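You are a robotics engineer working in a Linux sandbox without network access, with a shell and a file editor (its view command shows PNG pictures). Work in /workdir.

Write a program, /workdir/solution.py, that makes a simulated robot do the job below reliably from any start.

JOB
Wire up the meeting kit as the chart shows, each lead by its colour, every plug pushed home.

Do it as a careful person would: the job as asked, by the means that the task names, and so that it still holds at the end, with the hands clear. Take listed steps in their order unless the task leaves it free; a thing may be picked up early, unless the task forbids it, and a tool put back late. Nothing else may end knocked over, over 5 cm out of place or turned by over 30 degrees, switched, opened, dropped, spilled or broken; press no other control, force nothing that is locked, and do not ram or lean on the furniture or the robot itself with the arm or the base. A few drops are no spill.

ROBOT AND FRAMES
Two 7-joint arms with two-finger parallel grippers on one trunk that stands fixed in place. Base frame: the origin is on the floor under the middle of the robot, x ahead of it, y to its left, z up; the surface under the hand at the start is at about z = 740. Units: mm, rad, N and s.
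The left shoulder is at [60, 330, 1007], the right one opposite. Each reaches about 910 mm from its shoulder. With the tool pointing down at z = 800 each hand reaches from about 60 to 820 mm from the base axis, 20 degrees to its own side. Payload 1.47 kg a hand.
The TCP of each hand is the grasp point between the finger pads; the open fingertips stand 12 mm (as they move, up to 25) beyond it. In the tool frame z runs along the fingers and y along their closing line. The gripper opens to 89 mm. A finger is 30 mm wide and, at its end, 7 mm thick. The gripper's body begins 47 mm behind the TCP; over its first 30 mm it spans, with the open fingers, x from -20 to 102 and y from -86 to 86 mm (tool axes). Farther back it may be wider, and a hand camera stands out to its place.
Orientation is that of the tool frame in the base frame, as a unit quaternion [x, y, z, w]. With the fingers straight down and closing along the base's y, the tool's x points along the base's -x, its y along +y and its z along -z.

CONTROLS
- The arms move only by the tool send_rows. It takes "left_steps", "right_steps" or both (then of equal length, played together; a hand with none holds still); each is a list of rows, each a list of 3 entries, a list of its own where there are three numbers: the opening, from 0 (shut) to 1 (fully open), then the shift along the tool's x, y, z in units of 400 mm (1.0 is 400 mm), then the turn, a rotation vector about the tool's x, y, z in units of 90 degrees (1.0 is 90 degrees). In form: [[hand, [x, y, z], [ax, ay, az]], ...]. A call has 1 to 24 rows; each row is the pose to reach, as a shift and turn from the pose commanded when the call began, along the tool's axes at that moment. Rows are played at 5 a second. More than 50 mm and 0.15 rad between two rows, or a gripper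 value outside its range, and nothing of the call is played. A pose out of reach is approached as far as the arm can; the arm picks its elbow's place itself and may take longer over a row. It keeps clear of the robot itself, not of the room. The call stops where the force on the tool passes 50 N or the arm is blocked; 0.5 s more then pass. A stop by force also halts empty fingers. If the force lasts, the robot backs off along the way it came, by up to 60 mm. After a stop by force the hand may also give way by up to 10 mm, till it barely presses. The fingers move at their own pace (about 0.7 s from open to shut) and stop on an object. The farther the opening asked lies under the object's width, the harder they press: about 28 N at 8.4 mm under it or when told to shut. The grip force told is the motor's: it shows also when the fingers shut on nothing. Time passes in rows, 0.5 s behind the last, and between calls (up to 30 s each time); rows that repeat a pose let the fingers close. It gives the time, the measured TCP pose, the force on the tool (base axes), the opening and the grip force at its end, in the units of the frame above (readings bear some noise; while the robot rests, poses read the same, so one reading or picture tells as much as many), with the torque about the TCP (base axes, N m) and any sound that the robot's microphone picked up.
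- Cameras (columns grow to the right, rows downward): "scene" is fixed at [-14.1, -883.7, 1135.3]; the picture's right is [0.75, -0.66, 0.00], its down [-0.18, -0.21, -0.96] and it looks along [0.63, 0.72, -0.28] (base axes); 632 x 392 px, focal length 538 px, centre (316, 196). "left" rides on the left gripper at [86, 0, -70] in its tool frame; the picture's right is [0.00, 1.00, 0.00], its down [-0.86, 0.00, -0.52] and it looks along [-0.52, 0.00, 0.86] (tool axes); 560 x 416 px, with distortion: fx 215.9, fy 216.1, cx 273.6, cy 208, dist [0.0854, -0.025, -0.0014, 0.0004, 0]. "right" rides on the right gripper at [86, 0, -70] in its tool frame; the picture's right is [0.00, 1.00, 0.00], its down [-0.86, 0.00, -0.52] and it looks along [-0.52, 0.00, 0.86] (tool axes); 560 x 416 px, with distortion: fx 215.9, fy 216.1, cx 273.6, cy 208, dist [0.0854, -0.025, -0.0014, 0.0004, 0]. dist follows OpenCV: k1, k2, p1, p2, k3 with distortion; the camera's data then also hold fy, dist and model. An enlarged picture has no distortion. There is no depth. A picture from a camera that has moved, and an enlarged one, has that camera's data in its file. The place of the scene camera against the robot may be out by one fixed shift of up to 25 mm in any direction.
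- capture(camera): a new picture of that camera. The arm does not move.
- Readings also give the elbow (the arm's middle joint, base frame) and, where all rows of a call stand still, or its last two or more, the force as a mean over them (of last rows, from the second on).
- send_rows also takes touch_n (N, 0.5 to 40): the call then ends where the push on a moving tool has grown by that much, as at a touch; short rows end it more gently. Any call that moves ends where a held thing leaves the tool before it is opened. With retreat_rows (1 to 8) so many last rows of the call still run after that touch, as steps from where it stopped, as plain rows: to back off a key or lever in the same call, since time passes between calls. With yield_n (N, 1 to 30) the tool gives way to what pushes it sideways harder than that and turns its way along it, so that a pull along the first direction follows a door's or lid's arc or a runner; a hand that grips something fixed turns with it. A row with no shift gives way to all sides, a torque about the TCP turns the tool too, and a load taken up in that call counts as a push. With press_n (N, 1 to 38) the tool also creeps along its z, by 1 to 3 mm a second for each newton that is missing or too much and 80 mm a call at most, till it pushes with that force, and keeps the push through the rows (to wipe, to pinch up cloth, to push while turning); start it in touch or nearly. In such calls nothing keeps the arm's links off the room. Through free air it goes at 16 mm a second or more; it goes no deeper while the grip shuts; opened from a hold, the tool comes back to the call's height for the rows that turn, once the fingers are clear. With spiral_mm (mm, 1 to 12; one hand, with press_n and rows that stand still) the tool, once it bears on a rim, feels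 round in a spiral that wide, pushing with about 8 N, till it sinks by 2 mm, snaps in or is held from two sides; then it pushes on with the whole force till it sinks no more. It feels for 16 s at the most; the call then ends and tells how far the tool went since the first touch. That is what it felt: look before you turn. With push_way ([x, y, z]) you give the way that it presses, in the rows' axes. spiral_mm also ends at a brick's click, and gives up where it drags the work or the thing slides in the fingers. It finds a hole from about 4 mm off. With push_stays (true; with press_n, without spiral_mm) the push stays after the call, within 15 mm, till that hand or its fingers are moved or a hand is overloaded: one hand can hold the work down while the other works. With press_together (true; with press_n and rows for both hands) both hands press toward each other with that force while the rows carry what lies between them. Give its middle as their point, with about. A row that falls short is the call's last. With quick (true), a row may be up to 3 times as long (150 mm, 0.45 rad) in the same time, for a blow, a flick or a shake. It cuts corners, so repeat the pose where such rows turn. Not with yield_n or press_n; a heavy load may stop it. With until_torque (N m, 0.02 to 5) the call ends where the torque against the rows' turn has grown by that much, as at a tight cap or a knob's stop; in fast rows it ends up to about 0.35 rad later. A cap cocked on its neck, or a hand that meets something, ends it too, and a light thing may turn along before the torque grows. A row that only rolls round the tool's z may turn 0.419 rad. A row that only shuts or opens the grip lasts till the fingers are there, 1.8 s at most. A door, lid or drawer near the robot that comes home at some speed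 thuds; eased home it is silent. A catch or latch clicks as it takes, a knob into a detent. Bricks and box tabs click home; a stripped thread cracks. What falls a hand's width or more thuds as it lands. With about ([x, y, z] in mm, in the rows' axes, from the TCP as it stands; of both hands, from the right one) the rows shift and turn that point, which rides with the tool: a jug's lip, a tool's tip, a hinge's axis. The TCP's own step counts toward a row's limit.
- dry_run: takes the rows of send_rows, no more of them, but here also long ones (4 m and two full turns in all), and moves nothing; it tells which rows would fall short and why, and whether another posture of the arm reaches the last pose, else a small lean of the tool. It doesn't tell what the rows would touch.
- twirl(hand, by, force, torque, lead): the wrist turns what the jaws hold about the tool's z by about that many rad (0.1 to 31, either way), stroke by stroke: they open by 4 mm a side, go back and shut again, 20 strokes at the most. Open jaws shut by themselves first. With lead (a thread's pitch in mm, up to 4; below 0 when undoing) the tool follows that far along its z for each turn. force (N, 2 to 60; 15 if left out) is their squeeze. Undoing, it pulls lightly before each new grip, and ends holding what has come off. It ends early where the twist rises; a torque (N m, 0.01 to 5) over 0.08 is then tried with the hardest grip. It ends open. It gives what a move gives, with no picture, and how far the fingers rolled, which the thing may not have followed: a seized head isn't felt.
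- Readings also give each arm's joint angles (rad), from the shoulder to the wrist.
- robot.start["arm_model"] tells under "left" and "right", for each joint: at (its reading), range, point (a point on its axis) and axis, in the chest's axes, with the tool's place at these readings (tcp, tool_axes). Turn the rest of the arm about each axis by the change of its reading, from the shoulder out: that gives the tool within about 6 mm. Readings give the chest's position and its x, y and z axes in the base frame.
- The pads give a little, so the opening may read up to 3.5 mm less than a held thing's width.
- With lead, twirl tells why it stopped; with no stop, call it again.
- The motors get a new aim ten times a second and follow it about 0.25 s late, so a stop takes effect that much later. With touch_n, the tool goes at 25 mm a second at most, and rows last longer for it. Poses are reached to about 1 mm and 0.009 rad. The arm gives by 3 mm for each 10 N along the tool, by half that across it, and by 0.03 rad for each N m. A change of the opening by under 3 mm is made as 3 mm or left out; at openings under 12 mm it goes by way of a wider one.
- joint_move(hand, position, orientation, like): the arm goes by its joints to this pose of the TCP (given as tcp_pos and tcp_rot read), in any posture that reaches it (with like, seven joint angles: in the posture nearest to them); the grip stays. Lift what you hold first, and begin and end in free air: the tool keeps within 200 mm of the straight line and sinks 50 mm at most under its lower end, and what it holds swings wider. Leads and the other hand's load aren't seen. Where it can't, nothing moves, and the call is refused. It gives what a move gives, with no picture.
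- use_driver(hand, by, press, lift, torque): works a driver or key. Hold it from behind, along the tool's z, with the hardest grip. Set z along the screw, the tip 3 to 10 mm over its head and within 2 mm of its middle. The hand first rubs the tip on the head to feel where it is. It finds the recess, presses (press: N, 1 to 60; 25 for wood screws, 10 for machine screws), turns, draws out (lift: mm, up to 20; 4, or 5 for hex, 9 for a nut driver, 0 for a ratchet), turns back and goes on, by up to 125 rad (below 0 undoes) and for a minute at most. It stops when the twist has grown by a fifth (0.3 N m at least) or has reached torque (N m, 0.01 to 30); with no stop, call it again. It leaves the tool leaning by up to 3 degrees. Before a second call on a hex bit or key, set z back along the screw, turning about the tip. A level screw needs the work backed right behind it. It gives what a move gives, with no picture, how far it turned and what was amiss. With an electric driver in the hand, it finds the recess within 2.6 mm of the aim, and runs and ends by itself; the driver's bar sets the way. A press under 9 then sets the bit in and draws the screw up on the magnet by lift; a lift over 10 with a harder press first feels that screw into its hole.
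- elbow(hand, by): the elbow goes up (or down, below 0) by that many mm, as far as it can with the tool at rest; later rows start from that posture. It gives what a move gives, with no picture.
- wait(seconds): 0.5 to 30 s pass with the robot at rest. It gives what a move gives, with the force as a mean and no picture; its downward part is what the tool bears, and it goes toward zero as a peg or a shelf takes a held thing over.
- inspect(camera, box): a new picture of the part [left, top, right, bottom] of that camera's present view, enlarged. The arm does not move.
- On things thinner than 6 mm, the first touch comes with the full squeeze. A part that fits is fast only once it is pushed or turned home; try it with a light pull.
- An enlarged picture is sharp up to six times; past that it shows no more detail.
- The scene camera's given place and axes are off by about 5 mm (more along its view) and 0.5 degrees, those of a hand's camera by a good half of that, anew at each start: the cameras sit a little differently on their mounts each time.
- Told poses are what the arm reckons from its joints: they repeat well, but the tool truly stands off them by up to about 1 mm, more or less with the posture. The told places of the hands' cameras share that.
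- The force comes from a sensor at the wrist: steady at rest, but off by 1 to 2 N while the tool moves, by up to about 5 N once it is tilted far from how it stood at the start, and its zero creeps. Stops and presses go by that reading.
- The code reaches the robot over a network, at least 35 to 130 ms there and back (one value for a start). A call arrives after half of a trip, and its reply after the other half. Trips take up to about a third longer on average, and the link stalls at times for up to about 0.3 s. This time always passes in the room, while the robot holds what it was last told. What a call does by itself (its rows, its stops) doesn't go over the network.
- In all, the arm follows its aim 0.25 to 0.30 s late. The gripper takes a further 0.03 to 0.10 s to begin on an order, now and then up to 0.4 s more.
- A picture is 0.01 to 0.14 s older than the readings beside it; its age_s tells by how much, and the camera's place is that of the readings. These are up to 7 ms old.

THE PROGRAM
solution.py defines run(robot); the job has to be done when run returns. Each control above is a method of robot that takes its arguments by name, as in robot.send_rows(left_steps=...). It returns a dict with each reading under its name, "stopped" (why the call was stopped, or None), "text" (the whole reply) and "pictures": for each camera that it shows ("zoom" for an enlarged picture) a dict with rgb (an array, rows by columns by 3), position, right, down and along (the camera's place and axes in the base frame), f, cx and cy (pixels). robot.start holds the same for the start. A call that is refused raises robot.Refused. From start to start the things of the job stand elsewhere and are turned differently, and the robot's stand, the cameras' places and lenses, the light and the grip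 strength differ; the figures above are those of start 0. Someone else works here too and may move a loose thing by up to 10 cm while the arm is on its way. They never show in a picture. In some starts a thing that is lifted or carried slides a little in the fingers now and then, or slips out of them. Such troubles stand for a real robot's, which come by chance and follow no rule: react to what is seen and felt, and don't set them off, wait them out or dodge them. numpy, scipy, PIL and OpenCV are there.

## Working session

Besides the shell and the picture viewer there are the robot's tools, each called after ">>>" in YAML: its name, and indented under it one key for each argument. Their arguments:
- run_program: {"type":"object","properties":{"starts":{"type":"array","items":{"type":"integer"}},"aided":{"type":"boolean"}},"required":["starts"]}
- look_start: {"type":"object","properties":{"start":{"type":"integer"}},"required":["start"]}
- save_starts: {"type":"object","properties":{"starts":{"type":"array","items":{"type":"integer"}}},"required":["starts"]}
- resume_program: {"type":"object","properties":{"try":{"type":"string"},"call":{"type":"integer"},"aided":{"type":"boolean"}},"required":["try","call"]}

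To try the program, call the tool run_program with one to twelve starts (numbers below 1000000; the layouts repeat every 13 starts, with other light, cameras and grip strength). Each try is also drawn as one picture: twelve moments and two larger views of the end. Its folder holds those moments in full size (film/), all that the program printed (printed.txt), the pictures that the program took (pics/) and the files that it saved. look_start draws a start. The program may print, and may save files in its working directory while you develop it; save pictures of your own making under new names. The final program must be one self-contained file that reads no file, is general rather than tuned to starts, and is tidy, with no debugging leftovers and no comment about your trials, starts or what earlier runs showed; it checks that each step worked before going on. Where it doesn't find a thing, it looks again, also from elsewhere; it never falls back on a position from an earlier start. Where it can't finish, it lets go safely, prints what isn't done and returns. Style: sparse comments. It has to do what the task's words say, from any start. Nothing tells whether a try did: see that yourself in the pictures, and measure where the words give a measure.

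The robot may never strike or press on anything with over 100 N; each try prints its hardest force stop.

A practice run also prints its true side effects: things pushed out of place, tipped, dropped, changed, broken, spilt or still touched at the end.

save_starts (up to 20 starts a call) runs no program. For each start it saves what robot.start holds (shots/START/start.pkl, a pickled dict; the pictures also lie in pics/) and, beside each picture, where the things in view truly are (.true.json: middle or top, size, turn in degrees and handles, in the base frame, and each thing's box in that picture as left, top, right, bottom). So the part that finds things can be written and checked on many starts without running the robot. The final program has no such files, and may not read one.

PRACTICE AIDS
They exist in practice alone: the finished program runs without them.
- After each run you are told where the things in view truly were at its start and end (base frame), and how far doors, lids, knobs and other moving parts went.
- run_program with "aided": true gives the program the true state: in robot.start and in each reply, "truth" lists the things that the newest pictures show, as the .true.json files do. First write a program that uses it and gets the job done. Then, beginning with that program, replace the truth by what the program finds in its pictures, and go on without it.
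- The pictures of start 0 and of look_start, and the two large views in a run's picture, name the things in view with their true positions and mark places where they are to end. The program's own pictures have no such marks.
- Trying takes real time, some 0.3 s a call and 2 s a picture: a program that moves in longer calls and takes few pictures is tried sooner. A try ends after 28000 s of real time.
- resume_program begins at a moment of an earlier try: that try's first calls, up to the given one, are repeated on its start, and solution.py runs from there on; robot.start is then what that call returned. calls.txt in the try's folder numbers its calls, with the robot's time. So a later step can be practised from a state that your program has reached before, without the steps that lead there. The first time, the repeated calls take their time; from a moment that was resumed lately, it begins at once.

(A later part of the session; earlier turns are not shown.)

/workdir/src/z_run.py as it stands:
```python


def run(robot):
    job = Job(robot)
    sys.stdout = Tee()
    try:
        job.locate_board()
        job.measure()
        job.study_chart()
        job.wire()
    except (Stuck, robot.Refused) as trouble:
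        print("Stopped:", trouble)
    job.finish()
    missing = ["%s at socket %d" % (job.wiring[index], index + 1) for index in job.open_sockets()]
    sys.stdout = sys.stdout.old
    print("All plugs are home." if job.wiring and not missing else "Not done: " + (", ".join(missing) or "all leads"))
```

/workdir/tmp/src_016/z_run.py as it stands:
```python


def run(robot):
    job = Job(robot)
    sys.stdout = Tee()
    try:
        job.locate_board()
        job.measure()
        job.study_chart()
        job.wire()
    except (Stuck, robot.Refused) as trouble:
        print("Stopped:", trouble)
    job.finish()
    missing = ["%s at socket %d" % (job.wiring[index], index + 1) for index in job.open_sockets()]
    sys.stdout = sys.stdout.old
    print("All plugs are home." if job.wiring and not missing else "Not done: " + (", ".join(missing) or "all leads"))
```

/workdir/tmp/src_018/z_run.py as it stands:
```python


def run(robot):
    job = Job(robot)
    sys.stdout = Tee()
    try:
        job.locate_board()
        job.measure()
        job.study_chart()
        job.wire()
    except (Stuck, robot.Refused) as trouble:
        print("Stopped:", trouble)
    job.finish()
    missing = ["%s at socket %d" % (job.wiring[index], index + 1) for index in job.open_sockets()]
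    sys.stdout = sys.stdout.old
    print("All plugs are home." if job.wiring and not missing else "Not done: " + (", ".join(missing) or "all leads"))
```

>>> run_program:
  starts: [26,27,28,29,30,31,35,37]
  aided: true

```text
start 26: the program ran to its end; ended at 927 s after 574 calls; force stops 0; side effects: none; picture: runs/019_start26/film.png
truly, at the start (base frame, mm): red lead middle [456.0, 88.0, 742.0]; red plug middle [579.0, 273.0, 746.0], turned -90.0 degrees; red plug middle [577.0, -97.0, 746.0], turned -90.0 degrees; blue lead middle [383.0, 104.0, 741.0]; blue plug middle [490.0, 229.0, 748.0], turned -90.0 degrees; blue plug middle [470.0, -30.0, 747.0], turned -93.0 degrees; yellow lead middle [515.0, 183.0, 742.0]; yellow plug middle [598.0, 233.0, 747.0], turned -105.0 degrees; yellow plug middle [562.0, 98.0, 747.0], turned -105.0 degrees; green lead middle [446.0, -314.0, 742.0]; green plug middle [574.0, -132.0, 746.0], turned -91.0 degrees; green plug middle [566.0, -502.0, 746.0], turned -91.0 degrees; orange lead middle [467.0, -309.0, 742.0]; orange plug middle [542.0, -169.0, 746.0], turned -81.0 degrees; orange plug middle [581.0, -421.0, 746.0], turned -81.0 degrees; black lead middle [547.0, -308.0, 742.0]
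truly, at the end (base frame, mm): red lead middle [505.0, 127.0, 749.0]; red plug middle [635.0, 305.0, 768.0], turned -90.0 degrees; red plug middle [634.0, -48.0, 768.0], turned -90.0 degrees; blue lead middle [527.0, 42.0, 753.0]; blue plug middle [636.0, 96.0, 768.0], turned -91.0 degrees; blue plug middle [635.0, -6.0, 768.0], turned -89.0 degrees; yellow lead middle [562.0, 176.0, 758.0]; yellow plug middle [636.0, 215.0, 768.0], turned -90.0 degrees; yellow plug middle [636.0, 136.0, 768.0], turned -90.0 degrees; green lead middle [512.0, -283.0, 749.0]; green plug middle [637.0, -90.0, 768.0], turned -90.0 degrees; green plug middle [637.0, -470.0, 768.0], turned -90.0 degrees; orange lead middle [529.0, -267.0, 752.0]; orange plug middle [634.0, -174.0, 768.0], turned -90.0 degrees; orange plug middle [634.0, -362.0, 768.0], turned -90.0 degrees; black lead middle [566.0, -195.0, 763.0]
   left 0.0 [ 445.8  124.7 1020.8] F [0. 0. 0.] o 88.8 j7 -2.627 el 331.8  
   right 0.0 [ 431.9 -167.2 1014.8] F [0. 0. 0.] o 88.8 j7 -2.445 el -420.0  
All plugs are home.

start 27: the program ran to its end; ended at 708 s after 458 calls; force stops 0; side effects: none; picture: runs/019_start27/film.png
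truly, at the start (base frame, mm): red lead middle [376.0, 165.0, 742.0]; red plug middle [535.0, 321.0, 746.0], turned -102.0 degrees; red plug middle [457.0, -41.0, 746.0], turned -102.0 degrees; blue lead middle [410.0, 101.0, 743.0]; blue plug middle [453.0, 255.0, 747.0], turned -68.0 degrees; blue plug middle [547.0, 18.0, 747.0], turned -68.0 degrees; yellow lead middle [452.0, 189.0, 742.0]; yellow plug middle [536.0, 237.0, 747.0], turned -106.0 degrees; yellow plug middle [497.0, 103.0, 747.0], turned -106.0 degrees; green lead middle [414.0, -311.0, 743.0]; green plug middle [564.0, -148.0, 746.0], turned -98.0 degrees; green plug middle [506.0, -513.0, 746.0], turned -100.0 degrees; orange lead middle [409.0, -288.0, 743.0]; orange plug middle [539.0, -193.0, 746.0], turned -106.0 degrees; orange plug middle [461.0, -436.0, 746.0], turned -106.0 degrees; black lead middle [482.0, -318.0, 742.0]
truly, at the end (base frame, mm): red lead middle [458.0, 127.0, 749.0]; red plug middle [585.0, 305.0, 768.0], turned -90.0 degrees; red plug middle [585.0, -48.0, 768.0], turned -90.0 degrees; blue lead middle [474.0, 45.0, 754.0]; blue plug middle [586.0, 96.0, 768.0], turned -90.0 degrees; blue plug middle [586.0, -6.0, 768.0], turned -90.0 degrees; yellow lead middle [511.0, 177.0, 760.0]; yellow plug middle [586.0, 215.0, 768.0], turned -92.0 degrees; yellow plug middle [586.0, 136.0, 768.0], turned -90.0 degrees; green lead middle [465.0, -287.0, 750.0]; green plug middle [587.0, -90.0, 768.0], turned -90.0 degrees; green plug middle [587.0, -470.0, 768.0], turned -90.0 degrees; orange lead middle [479.0, -267.0, 753.0]; orange plug middle [584.0, -174.0, 768.0], turned -90.0 degrees; orange plug middle [584.0, -362.0, 768.0], turned -90.0 degrees; black lead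 middle [516.0, -195.0, 763.0]
   left 0.0 [ 380.4   92.9 1068.1] F [0. 0. 0.] o 88.8 j7 -2.482 el 353.9  
   right 0.0 [ 401.2 -230.7 1072.8] F [0. 0. 0.] o 88.8 j7 -2.424 el -482.9  
All plugs are home.

start 28: the program ran to its end; ended at 680 s after 452 calls; force stops 0; side effects: none; picture: runs/019_start28/film.png
truly, at the start (base frame, mm): red lead middle [426.0, 192.0, 726.0]; red plug middle [562.0, 363.0, 746.0], turned -92.0 degrees; red plug middle [528.0, -4.0, 748.0], turned -97.0 degrees; blue lead middle [549.0, 218.0, 743.0]; blue plug middle [662.0, 335.0, 747.0], turned -94.0 degrees; blue plug middle [633.0, 86.0, 747.0], turned -94.0 degrees; yellow lead middle [558.0, 226.0, 742.0]; yellow plug middle [653.0, 252.0, 747.0], turned -120.0 degrees; yellow plug middle [582.0, 135.0, 747.0], turned -118.0 degrees; green lead middle [445.0, -329.0, 740.0]; green plug middle [498.0, -112.0, 746.0], turned -70.0 degrees; green plug middle [626.0, -460.0, 746.0], turned -70.0 degrees; orange lead middle [526.0, -293.0, 743.0]; orange plug middle [593.0, -166.0, 746.0], turned -94.0 degrees; orange plug middle [644.0, -413.0, 746.0], turned -87.0 degrees; black lead middle [512.0, -265.0, 744.0]
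truly, at the end (base frame, mm): red lead middle [553.0, 174.0, 749.0]; red plug middle [685.0, 355.0, 768.0], turned -90.0 degrees; red plug middle [685.0, 2.0, 768.0], turned -90.0 degrees; blue lead middle [576.0, 97.0, 752.0]; blue plug middle [686.0, 146.0, 768.0], turned -91.0 degrees; blue plug middle [686.0, 44.0, 768.0], turned -90.0 degrees; yellow lead middle [611.0, 225.0, 761.0]; yellow plug middle [686.0, 265.0, 769.0], turned -90.0 degrees; yellow plug middle [686.0, 185.0, 768.0], turned -89.0 degrees; green lead middle [561.0, -231.0, 749.0]; green plug middle [687.0, -40.0, 768.0], turned -90.0 degrees; green plug middle [686.0, -420.0, 768.0], turned -90.0 degrees; orange lead middle [602.0, -213.0, 754.0]; orange plug middle [684.0, -124.0, 768.0], turned -91.0 degrees; orange plug middle [684.0, -312.0, 768.0], turned -89.0 degrees; black lead middle [616.0, -146.0, 761.0]
   left 0.0 [ 453.2  241.2 1058.4] F [0. 0. 0.] o 88.8 j7 -2.656 el 419.9  
   right 0.0 [ 425.1 -182.6 1068.4] F [0. 0. 0.] o 88.8 j7 -2.429 el -438.9  
All plugs are home.

start 29: the program ran to its end; ended at 728 s after 451 calls; force stops 0; side effects: none; picture: runs/019_start29/film.png
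truly, at the start (base frame, mm): red lead middle [213.0, 264.0, 720.0]; red plug middle [305.0, 461.0, 748.0], turned -82.0 degrees; red plug middle [353.0, 97.0, 747.0], turned -84.0 degrees; blue lead middle [282.0, 281.0, 743.0]; blue plug middle [382.0, 407.0, 747.0], turned -91.0 degrees; blue plug middle [377.0, 152.0, 747.0], turned -91.0 degrees; yellow lead middle [359.0, 326.0, 742.0]; yellow plug middle [452.0, 356.0, 747.0], turned -118.0 degrees; yellow plug middle [385.0, 233.0, 747.0], turned -118.0 degrees; green lead middle [249.0, -154.0, 742.0]; green plug middle [408.0, 2.0, 746.0], turned -101.0 degrees; green plug middle [335.0, -360.0, 746.0], turned -101.0 degrees; orange lead middle [317.0, -130.0, 742.0]; orange plug middle [459.0, -58.0, 746.0], turned -116.0 degrees; orange plug middle [346.0, -287.0, 746.0], turned -116.0 degrees; black lead middle [390.0, -167.0, 742.0]
truly, at the end (base frame, mm): red lead middle [357.0, 275.0, 749.0]; red plug middle [485.0, 455.0, 768.0], turned -90.0 degrees; red plug middle [485.0, 102.0, 768.0], turned -90.0 degrees; blue lead middle [381.0, 212.0, 753.0]; blue plug middle [486.0, 246.0, 768.0], turned -90.0 degrees; blue plug middle [486.0, 144.0, 768.0], turned -89.0 degrees; yellow lead middle [412.0, 326.0, 756.0]; yellow plug middle [486.0, 365.0, 768.0], turned -90.0 degrees; yellow plug middle [486.0, 286.0, 768.0], turned -90.0 degrees; green lead middle [362.0, -128.0, 749.0]; green plug middle [487.0, 60.0, 768.0], turned -90.0 degrees; green plug middle [487.0, -320.0, 768.0], turned -90.0 degrees; orange lead middle [379.0, -116.0, 751.0]; orange plug middle [484.0, -24.0, 767.0], turned -90.0 degrees; orange plug middle [484.0, -212.0, 768.0], turned -90.0 degrees; black lead middle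 [416.0, -45.0, 762.0]
   left 0.0 [ 480.2  442.7 1062.7] F [0. 0. 0.] o 88.9 j7 2.73 el 285.0  
   right 0.0 [ 456.1  -78.7 1045.9] F [0. 0. 0.] o 88.9 j7 -2.576 el -307.0  
All plugs are home.

start 30: the program ran to its end; ended at 679 s after 461 calls; force stops 0; side effects: none; picture: runs/019_start30/film.png
truly, at the start (base frame, mm): red lead middle [389.0, 200.0, 734.0]; red plug middle [502.0, 391.0, 746.0], turned -87.0 degrees; red plug middle [520.0, 21.0, 746.0], turned -88.0 degrees; blue lead middle [469.0, 220.0, 743.0]; blue plug middle [587.0, 328.0, 747.0], turned -100.0 degrees; blue plug middle [541.0, 77.0, 747.0], turned -100.0 degrees; yellow lead middle [498.0, 175.0, 742.0]; yellow plug middle [547.0, 259.0, 747.0], turned -77.0 degrees; yellow plug middle [580.0, 123.0, 747.0], turned -77.0 degrees; green lead middle [425.0, -247.0, 742.0]; green plug middle [590.0, -88.0, 746.0], turned -98.0 degrees; green plug middle [512.0, -450.0, 746.0], turned -100.0 degrees; orange lead middle [431.0, -189.0, 745.0]; orange plug middle [476.0, -30.0, 746.0], turned -68.0 degrees; orange plug middle [561.0, -290.0, 746.0], turned -77.0 degrees; black lead middle [519.0, -250.0, 742.0]
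truly, at the end (base frame, mm): red lead middle [504.0, 175.0, 749.0]; red plug middle [635.0, 355.0, 768.0], turned -90.0 degrees; red plug middle [635.0, 2.0, 768.0], turned -90.0 degrees; blue lead middle [526.0, 102.0, 751.0]; blue plug middle [636.0, 146.0, 767.0], turned -90.0 degrees; blue plug middle [636.0, 44.0, 768.0], turned -90.0 degrees; yellow lead middle [561.0, 225.0, 760.0]; yellow plug middle [636.0, 265.0, 768.0], turned -90.0 degrees; yellow plug middle [636.0, 186.0, 768.0], turned -90.0 degrees; green lead middle [511.0, -228.0, 749.0]; green plug middle [637.0, -40.0, 768.0], turned -90.0 degrees; green plug middle [637.0, -420.0, 768.0], turned -90.0 degrees; orange lead middle [530.0, -219.0, 754.0]; orange plug middle [634.0, -124.0, 769.0], turned -90.0 degrees; orange plug middle [634.0, -312.0, 768.0], turned -89.0 degrees; black lead middle [566.0, -145.0, 760.0]
   left 0.0 [ 408.2  217.9 1053.5] F [0. 0. 0.] o 88.9 j7 -2.724 el 383.1  
   right 0.0 [ 441.6 -138.  1056.6] F [0. 0. 0.] o 88.9 j7 -2.484 el -385.3  
All plugs are home.

start 31: the program ran to its end; ended at 806 s after 532 calls; force stops 0; side effects: none; picture: runs/019_start31/film.png
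truly, at the start (base frame, mm): red lead middle [332.0, 160.0, 729.0]; red plug middle [460.0, 339.0, 746.0], turned -91.0 degrees; red plug middle [445.0, -31.0, 746.0], turned -94.0 degrees; blue lead middle [368.0, 104.0, 743.0]; blue plug middle [427.0, 253.0, 747.0], turned -74.0 degrees; blue plug middle [496.0, 7.0, 747.0], turned -74.0 degrees; yellow lead middle [400.0, 120.0, 742.0]; yellow plug middle [450.0, 204.0, 747.0], turned -76.0 degrees; yellow plug middle [483.0, 68.0, 747.0], turned -76.0 degrees; green lead middle [453.0, -351.0, 743.0]; green plug middle [547.0, -155.0, 746.0], turned -87.0 degrees; green plug middle [567.0, -525.0, 746.0], turned -87.0 degrees; orange lead middle [341.0, -288.0, 742.0]; orange plug middle [432.0, -157.0, 746.0], turned -88.0 degrees; orange plug middle [441.0, -412.0, 746.0], turned -88.0 degrees; black lead middle [481.0, -356.0, 742.0]
truly, at the end (base frame, mm): red lead middle [454.0, 123.0, 749.0]; red plug middle [585.0, 305.0, 768.0], turned -90.0 degrees; red plug middle [585.0, -48.0, 768.0], turned -90.0 degrees; blue lead middle [475.0, 49.0, 752.0]; blue plug middle [586.0, 96.0, 768.0], turned -90.0 degrees; blue plug middle [586.0, -6.0, 768.0], turned -89.0 degrees; yellow lead middle [511.0, 175.0, 761.0]; yellow plug middle [586.0, 215.0, 768.0], turned -90.0 degrees; yellow plug middle [586.0, 136.0, 768.0], turned -90.0 degrees; green lead middle [479.0, -283.0, 749.0]; green plug middle [587.0, -90.0, 768.0], turned -90.0 degrees; green plug middle [587.0, -470.0, 768.0], turned -90.0 degrees; orange lead middle [503.0, -238.0, 753.0]; orange plug middle [584.0, -174.0, 768.0], turned -90.0 degrees; orange plug middle [584.0, -362.0, 768.0], turned -90.0 degrees; black lead middle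 [519.0, -201.0, 755.0]
   left 0.0 [ 422.4  189.1 1077. ] F [0. 0. 0.] o 88.7 j7 -2.698 el 367.1  
   right 0.0 [ 436.2 -233.3  991.7] F [0. 0. 0.] o 88.7 j7 -2.416 el -483.9  
All plugs are home.

start 35: the program ran to its end; ended at 748 s after 479 calls; force stops 0; side effects: none; picture: runs/019_start35/film.png
truly, at the start (base frame, mm): red lead middle [472.0, 319.0, 742.0]; red plug middle [576.0, 515.0, 746.0], turned -84.0 degrees; red plug middle [612.0, 146.0, 746.0], turned -84.0 degrees; blue lead middle [394.0, 259.0, 743.0]; blue plug middle [466.0, 402.0, 747.0], turned -79.0 degrees; blue plug middle [513.0, 152.0, 747.0], turned -79.0 degrees; yellow lead middle [493.0, 325.0, 742.0]; yellow plug middle [585.0, 359.0, 747.0], turned -116.0 degrees; yellow plug middle [524.0, 232.0, 747.0], turned -116.0 degrees; green lead middle [431.0, -193.0, 742.0]; green plug middle [546.0, -1.0, 746.0], turned -87.0 degrees; green plug middle [566.0, -371.0, 746.0], turned -87.0 degrees; orange lead middle [496.0, -184.0, 742.0]; orange plug middle [592.0, -57.0, 746.0], turned -90.0 degrees; orange plug middle [590.0, -312.0, 746.0], turned -90.0 degrees; black lead middle [510.0, -189.0, 742.0]
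truly, at the end (base frame, mm): red lead middle [510.0, 288.0, 749.0]; red plug middle [635.0, 455.0, 768.0], turned -90.0 degrees; red plug middle [635.0, 102.0, 768.0], turned -90.0 degrees; blue lead middle [523.0, 191.0, 754.0]; blue plug middle [636.0, 246.0, 768.0], turned -90.0 degrees; blue plug middle [636.0, 144.0, 768.0], turned -90.0 degrees; yellow lead middle [561.0, 325.0, 761.0]; yellow plug middle [636.0, 365.0, 768.0], turned -90.0 degrees; yellow plug middle [636.0, 286.0, 768.0], turned -90.0 degrees; green lead middle [512.0, -133.0, 749.0]; green plug middle [637.0, 60.0, 768.0], turned -90.0 degrees; green plug middle [637.0, -320.0, 768.0], turned -90.0 degrees; orange lead middle [529.0, -117.0, 752.0]; orange plug middle [634.0, -24.0, 768.0], turned -90.0 degrees; orange plug middle [634.0, -212.0, 768.0], turned -90.0 degrees; black lead middle [566.0, -45.0, 762.0]
   left 0.0 [ 386.6  254.3 1090.4] F [0. 0. 0.] o 88.9 j7 -2.705 el 421.1  
   right 0.0 [ 389.3  -42.  1057.7] F [0. 0. 0.] o 88.9 j7 -2.433 el -321.0  
All plugs are home.

start 37: the program ran to its end; ended at 1197 s after 651 calls; force stops 1, the hardest at 62 N; side effects: none; picture: runs/019_start37/film.png
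truly, at the start (base frame, mm): red lead middle [448.0, 208.0, 742.0]; red plug middle [583.0, 384.0, 746.0], turned -94.0 degrees; red plug middle [557.0, 15.0, 746.0], turned -94.0 degrees; blue lead middle [340.0, 145.0, 743.0]; blue plug middle [446.0, 265.0, 747.0], turned -94.0 degrees; blue plug middle [428.0, 11.0, 747.0], turned -94.0 degrees; yellow lead middle [484.0, 183.0, 742.0]; yellow plug middle [567.0, 235.0, 747.0], turned -103.0 degrees; yellow plug middle [534.0, 99.0, 747.0], turned -103.0 degrees; green lead middle [351.0, -367.0, 741.0]; green plug middle [394.0, -148.0, 746.0], turned -67.0 degrees; green plug middle [538.0, -489.0, 746.0], turned -67.0 degrees; orange lead middle [380.0, -294.0, 742.0]; orange plug middle [479.0, -169.0, 746.0], turned -92.0 degrees; orange plug middle [471.0, -424.0, 746.0], turned -92.0 degrees; black lead middle [494.0, -310.0, 742.0]
truly, at the end (base frame, mm): red lead middle [462.0, 138.0, 749.0]; red plug middle [584.0, 305.0, 768.0], turned -90.0 degrees; red plug middle [585.0, -48.0, 768.0], turned -90.0 degrees; blue lead middle [474.0, 41.0, 754.0]; blue plug middle [586.0, 96.0, 769.0], turned -90.0 degrees; blue plug middle [586.0, -6.0, 768.0], turned -90.0 degrees; yellow lead middle [511.0, 174.0, 758.0]; yellow plug middle [586.0, 214.0, 767.0], turned -89.0 degrees; yellow plug middle [586.0, 136.0, 768.0], turned -89.0 degrees; green lead middle [460.0, -285.0, 749.0]; green plug middle [587.0, -90.0, 768.0], turned -90.0 degrees; green plug middle [587.0, -470.0, 768.0], turned -90.0 degrees; orange lead middle [479.0, -267.0, 752.0]; orange plug middle [584.0, -174.0, 768.0], turned -90.0 degrees; orange plug middle [584.0, -362.0, 768.0], turned -90.0 degrees; black lead middle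 [516.0, -195.0, 762.0]
   left 0.0 [441.5 139.2 991.6] F [0. 0. 0.] o 88.8 j7 -2.646 el 336.9  
   right 0.0 [ 428.  -176.4 1059.7] F [0. 0. 0.] o 88.8 j7 -2.429 el -434.1  
All plugs are home.
```

```bash
cd /workdir; cat > tmp/odd.sh <<'EOF'
bash /workdir/tmp/sm.sh "$@" | sed 's/STOP touch.*calib/calib/' | sed -E 's/( v[0-9]+:[-0-9.\/]+){11,} end/ ... end/' | awk '!/[0-9] [LR] p[0-9]+ c[0-9.\/]+ g[012] w[-0-9.]+ h[-0-9.\/]+ h[-0-9.\/]+ o\([^)]*\) <snap [-0-9.]+> v[0-9]+:[-0-9.\/]+( RANDOM)?$/' | cut -c1-330
EOF
bash tmp/odd.sh $(cd runs; ls -d 019_*)
```

```text
## 019_start26
 board [652. 304. 768.] 0.0 0.815 calib 40 0.197 chartOK
 118.9 yellow 1 L p22 c1.24/1.0 g0 w-0.2 h1.34/0.92 h0.06/0.75 o(-1.15,1.28,0.94) <snap -9.2> v1:0.84/0.98 survey1
 193.0 yellow 2 L p36 c1.22/1.0 g0 w-0.2 h0.93/0.72 DROP SETBACK survey1
 332.0 blue 3 L p60 c1.21/1.0 g0 w-0.2 h1.27/0.70 DROP SETBACK
 352.8 red 6 R p64 c1.22/0.86 g0 STOP w0.2 h1.17/0.91 DROP SETBACK
 373.4 blue 3 L p68 c1.23/1.0 g1 w-0.2 h0.93/0.76 h0.35/0.79 o(-0.76,1.26,0.95) <snap -16.4> v3:0.88/1.0 survey1
 443.1 red 0 L p82 c1.23/0.96 g0 w0.2 h1.11/0.75 h0.33/0.76 o(-1.23,1.33,0.91) <snap -13.9> v0:0.62/1.0 survey1
 522.5 red 6 R p96 c1.20/0.79 g0 w-0.2 h0.9/0.84 h0.4/0.85 o(-1.21,0.84,0.86) HALF v6:-8.2/1.0 v6:-8.34/0.98 v6:-8.82/0.92 v6:-8.49/1.0 TAKE OUT R w0.2 set down 13.2 STOP SETBACK survey1
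 610.6 green 12 R p113 c1.21/0.88 g0 w0.0 h0.99/0.69 h0.33/0.84 o(-0.04,0.21,0.89) <snap -16.7> v12:-0.08/0.98 survey1
 682.0 green 7 R p127 c1.24/0.89 g0 w0.0 h0.9/0.62 h1.04/0.79 o(-0.93,0.9,0.88) <snap -9.8> v7:1.14/1.0 survey1
 868.5 red 6 R p159 c1.15/0.77 g0 w-0.2 h0.78/0.87 h0.55/0.82 o(-1.22,0.82,0.87) <snap -12.3> ... end 926.6
## 019_start27
 board [604. 302. 768.] 0.0 0.747 calib 40 0.152 chartOK
  88.7 green 7 R p16 c1.23/1.0 g0 w0.0 h0.76/0.8 DROP SETBACK
 112.1 orange 9 R p20 c1.25/0.93 g0 w-0.2 h0.84/0.77 DROP SETBACK
 213.1 yellow 2 L p36 c1.24/0.97 g0 w0.1 h-0.33/0.69 DROP SETBACK
 311.6 blue 3 L p52 c1.21/0.96 g0 w-0.2 h-0.64/0.73 h0.19/0.74 o(0.28,-0.08,0.92) HALF v3:-6.53/0.94 v3:-7.4/0.72 v3:-6.1/0.82 v3:-6.28/0.75 TAKE OUT L w-0.2 set down 14.8 SETBACK
 648.3 blue 3 L p103 c1.16/1.0 g0 w0.1 h-1.11/0.69 h0.17/0.75 o(0.32,-0.43,0.91) <snap -9.6> ... end 707.5
## 019_start28
 board [704. 352. 768.] 0.0 0.82 calib 43 0.164 chartOK
 295.9 green 7 R p46 c1.22/1.0 g0 w0.0 h1.16/0.8 DROP SETBACK
 357.9 blue 5 L p56 c1.22/1.0 g0 w-0.2 h-1.14/0.81 h0.19/0.86 o(-0.06,-0.48,0.91) HALF v5:-6.29/1.0 v5:-6.23/1.0 v5:-6.17/1.0 v5:-6.27/1.0 TAKE OUT L w0.2 set down 14.8 DROP SETBACK
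 487.1 black 10 R p77 c1.18/0.84 g7 STOP w0.2 set down 21.2 SETBACK
 626.6 red 0 L p98 c1.22/0.72 g0 w0.2 h-0.95/0.70 h0.61/0.81 o(0.34,-1.01,0.92) <snap -10.7> ... end 680.1
## 019_start29
 board [500. 454. 768.] 0.0 0.389 board [500. 456. 768.] 0.0 0.793 calib 42 0.125 chartOK
 218.1 orange 9 R p36 c1.22/0.99 g0 w0.2 h-0.24/0.80 DROP SETBACK
 286.6 blue 3 L p46 c1.24/1.0 g0 w0.2 h-0.47/0.75 DROP SETBACK
 322.7 red 0 L p50 c1.15/0.92 g0 w0.3 h-0.56/0.76 DROP SETBACK
 438.2 black 8 R p66 c1.05/0.98 g4 w0.1 set down 21.1 SETBACK
 663.7 yellow 2 L p99 c1.24/0.95 g0 w0.2 h-1.02/0.67 h0.1/0.72 o(0.29,-0.51,0.95) <snap -15.9> ... end 727.5
## 019_start30
 board [652. 356. 768.] 0.0 0.834 calib 40 0.187 chartOK
 113.4 yellow 1 L p22 c1.25/1.0 g0 w0.1 h-0.24/0.79 h-0.38/0.75 o(-1.2,0.41,0.93) HALF v1:-6.29/0.99 v1:-6.97/1.0 v1:-6.68/0.84 v1:-6.55/0.95 TAKE OUT L w0.1 set down 15.1 SETBACK
 164.1 yellow 2 L p31 c1.24/0.95 g0 w0.1 h0.04/0.81 DROP SETBACK
 186.9 red 6 L p35 c1.21/0.70 g0 w0.3 h-0.08/0.81 DROP SETBACK
 467.1 yellow 1 L p81 c1.24/0.98 g0 w0.1 h0.14/0.69 DROP SETBACK
 619.3 red 0 L p103 c1.19/0.98 g0 w-0.3 h0.52/0.67 h-0.13/0.77 o(-0.97,0.3,0.90) <snap -15.7> ... end 679.5
## 019_start31
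 board [600. 302. 768.] 0.0 0.829 calib 39 0.18 chartOK survey1
 113.3 yellow 1 L p24 c1.25/1.0 g0 w-0.2 h0.83/0.77 DROP SETBACK survey1
 173.6 green 7 R p36 c1.22/0.93 g0 w0.0 h-0.23/0.77 DROP SETBACK
 240.5 blue 5 L p46 c1.14/1.0 g0 w-0.2 h-0.15/0.75 DROP SETBACK
 372.9 red 6 R p68 c1.20/0.78 g0 w0.1 h0.13/0.74 h0.28/0.72 o(-0.05,0.28,0.88) HALF v6:-8.24/0.35 v6:-8.13/0.86 v6:-8.45/0.36 v6:-8.42/0.29 SETBACK
 610.1 red 6 R p107 c0.98/0.41 g4 ROUGH w0.1 set down 13.1 STOP SNAG SETBACK
 627.6 red 6 R p110 c0.98/0.36 gdraw ROUGH R draw 6 [30.  30.  29.3] [-69.17  11.77   0.  ] [-0.  7.  0.] w-10.1 SETBACK
 649.0 red 6 R p114 c1.20/0.70 g6 w-5.4 set down 7.6 SETBACK
 745.8 red 0 L p129 c1.21/0.97 g0 w0.1 h0.24/0.66 h0.01/0.88 o(-0.32,0.27,0.92) <snap -8.7> ... end 806.2
## 019_start35
 board [653.7  451.86 768.  ] -0.012 0.765 calib 41 0.12 chartOK
 122.7 orange 9 R p22 c1.25/0.93 g0 w0.1 h0.78/0.72 DROP SETBACK
 147.1 yellow 1 L p26 c1.20/0.97 g0 w-0.3 h-1.3/0.73 DROP SETBACK
 224.7 blue 3 L p36 c1.22/1.0 g0 w-0.3 h-1.53/0.64 DROP SETBACK
 470.1 blue 3 L p76 c1.25/0.49 g0 w-0.3 h0.34/0.27 h0.22/0.39 o(3.75,0.74,0.17) SPIRAL set down 14.7 SETBACK
 551.9 blue 5 L p81 c1.22/1.0 g3 w-0.3 set down 14.7 SETBACK
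 695.3 blue 3 L p102 c1.13/1.0 g1 w0.0 h-1.2/0.71 h-0.16/0.74 o(-0.42,0.33,0.89) <snap -9.9> ... end 748.1
## 019_start37
 board [596. 302. 768.] 0.0 0.758 calib 41 0.113 chartOK
  92.4 yellow 2 L p16 c1.24/0.94 g0 w-0.3 h-0.22/0.66 h-0.06/0.66 o(0.22,-0.03,0.93) <snap -9.5> v2:0.39/0.99 survey1
 159.7 yellow 1 L p30 c1.25/1.0 g0 w-0.3 h-0.07/0.69 h0./0.78 o(0.55,0.01,0.92) <snap -12.2> v1:0.26/0.97 survey1
 244.4 orange 9 R p44 c1.25/0.87 g0 w0.2 h0.44/0.77 h0.29/0.73 o(0.57,0.35,0.96) <snap -9.2> v9:0.59/1.0 survey1
 322.1 black 8 R p58 c1.20/0.83 g0 w0.2 h0.04/0.33 h-0.03/0.32 o(0.36,-0.09,0.95) <snap -15.1> v8:-0.24/0.73 survey1
 398.4 black 10 R p72 c1.25/0.86 g0 w-0.2 h0.17/0.25 h0.01/0.31 o(0.31,0.36,0.95) <snap -11.1> v10:0.16/0.76 survey1
 468.4 orange 11 R p86 c1.25/0.90 g0 w0.2 h0.82/0.75 DROP SETBACK survey1
 529.6 green 7 R p98 c1.23/0.89 g0 w0.0 h0.48/0.81 DROP SETBACK survey1
 597.2 blue 3 L p110 c1.14/1.0 g0 w-0.3 h-1.04/0.73 DROP SETBACK survey1
 663.4 red 6 R p122 c1.22/0.98 g0 w0.2 h0.65/0.69 h-0.03/0.75 o(0.51,0.29,0.89) <snap -13.2> v6:-0.06/1.0 survey1
 736.1 green 12 R p136 c1.23/0.96 g0 w0.0 h0.48/0.69 h-0.49/0.71 o(0.29,0.49,0.89) <snap -14.4> v12:0.76/1.0 survey1
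 810.2 green 7 R p150 c1.24/0.95 g0 w0.0 h0.34/0.69 h-0.12/0.77 o(0.37,-0.01,0.91) <snap -11.5> v7:-0.64/1.0 survey1
 883.1 blue 5 L p164 c1.13/1.0 g0 w0.1 h-0.81/0.79 h0.68/0.81 o(-0.02,0.26,0.92) <snap -15.9> v5:0.35/0.95 survey1
 962.2 red 0 L p178 c1.15/0.98 g0 w0.2 h0.13/0.66 h0.33/0.79 o(0.48,-0.23,0.90) HALF v0:-7.81/1.0 v0:-7.57/0.97 v0:-7.8/0.99 v0:-7.61/1.0 TAKE OUT L w0.2 set down 13.2 STOP SETBACK
1122.3 blue 3 L p199 c1.17/1.0 g1 w-0.3 h-0.54/0.67 h0.19/0.73 o(0.48,0.18,0.92) <snap -22.1> v3:0.38/1.0 STOP ... end 1197.4
```

```bash
cd /workdir; ls; wc -l src/*; cat build.sh; grep -n -i "stop" runs/019_start37/log.txt | tail -20; tail -30 runs/019_start37/printed.txt
```

```text
base.py
build.sh
geo.py
kin.py
lib.py
pics
runs
shots
solution.py
src
start0
tmp
   94 src/a_head.py
  254 src/b_view.py
  134 src/c_plug.py
  135 src/d_sight.py
  107 src/d_tangle.py
  201 src/e_arm.py
   53 src/f_chart.py
  537 src/g_job.py
   47 src/y_dbg.py
   16 src/z_run.py
 1578 total
cd /workdir; cat src/[a-y]_*.py > lib.py; cat lib.py ${1:-src/z_run.py} > solution.py 2>/dev/null; true
7:   left 14.1 [524.1 154.7 765.1] F [ 0.   0.1 -0.1] o 23.9 j7 -2.679 el 272.0  stopped in row 14 (left hand): the force on the tool changed by as much as was asked; the commanded pose now lies on the row's line, as far along as the tool got
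13:   left 24.5 [516.4 289.1 765.1] F [ 0.   0.  -0.1] o 24.4 j7 -2.744 el 319.0  stopped in row 14 (left hand): the force on the tool changed by as much as was asked; the commanded pose now lies on the row's line, as far along as the tool got
23:   right 37.9 [ 516.2 -116.7  765. ] F [ 0.2 -0.1  0. ] o 23.5 j7 -2.59 el -261.1  stopped in row 14 (right hand): the force on the tool changed by as much as was asked; the commanded pose now lies on the row's line, as far along as the tool got
29:   right 48.4 [ 526.  -281.2  764.9] F [ 0.3 -0.2  0.1] o 23.5 j7 -2.723 el -316.0  stopped in row 14 (right hand): the force on the tool changed by as much as was asked; the commanded pose now lies on the row's line, as far along as the tool got
753:   left 1033.7 [525.9 305.  769.6] F [-0.2  0.   0.7] o 13.2 j7 2.688 el 201.0  stopped in row 9 (left hand): the force on the tool changed by as much as was asked; the commanded pose now lies on the row's line, as far along as the tool got
877:   left 1169.0 [582.2 211.1 798.4] F [-5.4 -0.9  4. ] o 25.6 j7 -0.112 el 214.1  stopped (left hand): the force on the tool passed its limit at 62 N (the readings are from after the stop); the commanded pose is now the measured one
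   left 0.0 [441.5 139.2 991.6] F [0. 0. 0.] o 88.8 j7 -2.646 el 336.9  
   right 0.0 [ 428.  -176.4 1059.7] F [0. 0. 0.] o 88.8 j7 -2.429 el -434.1  
All plugs are home.
```

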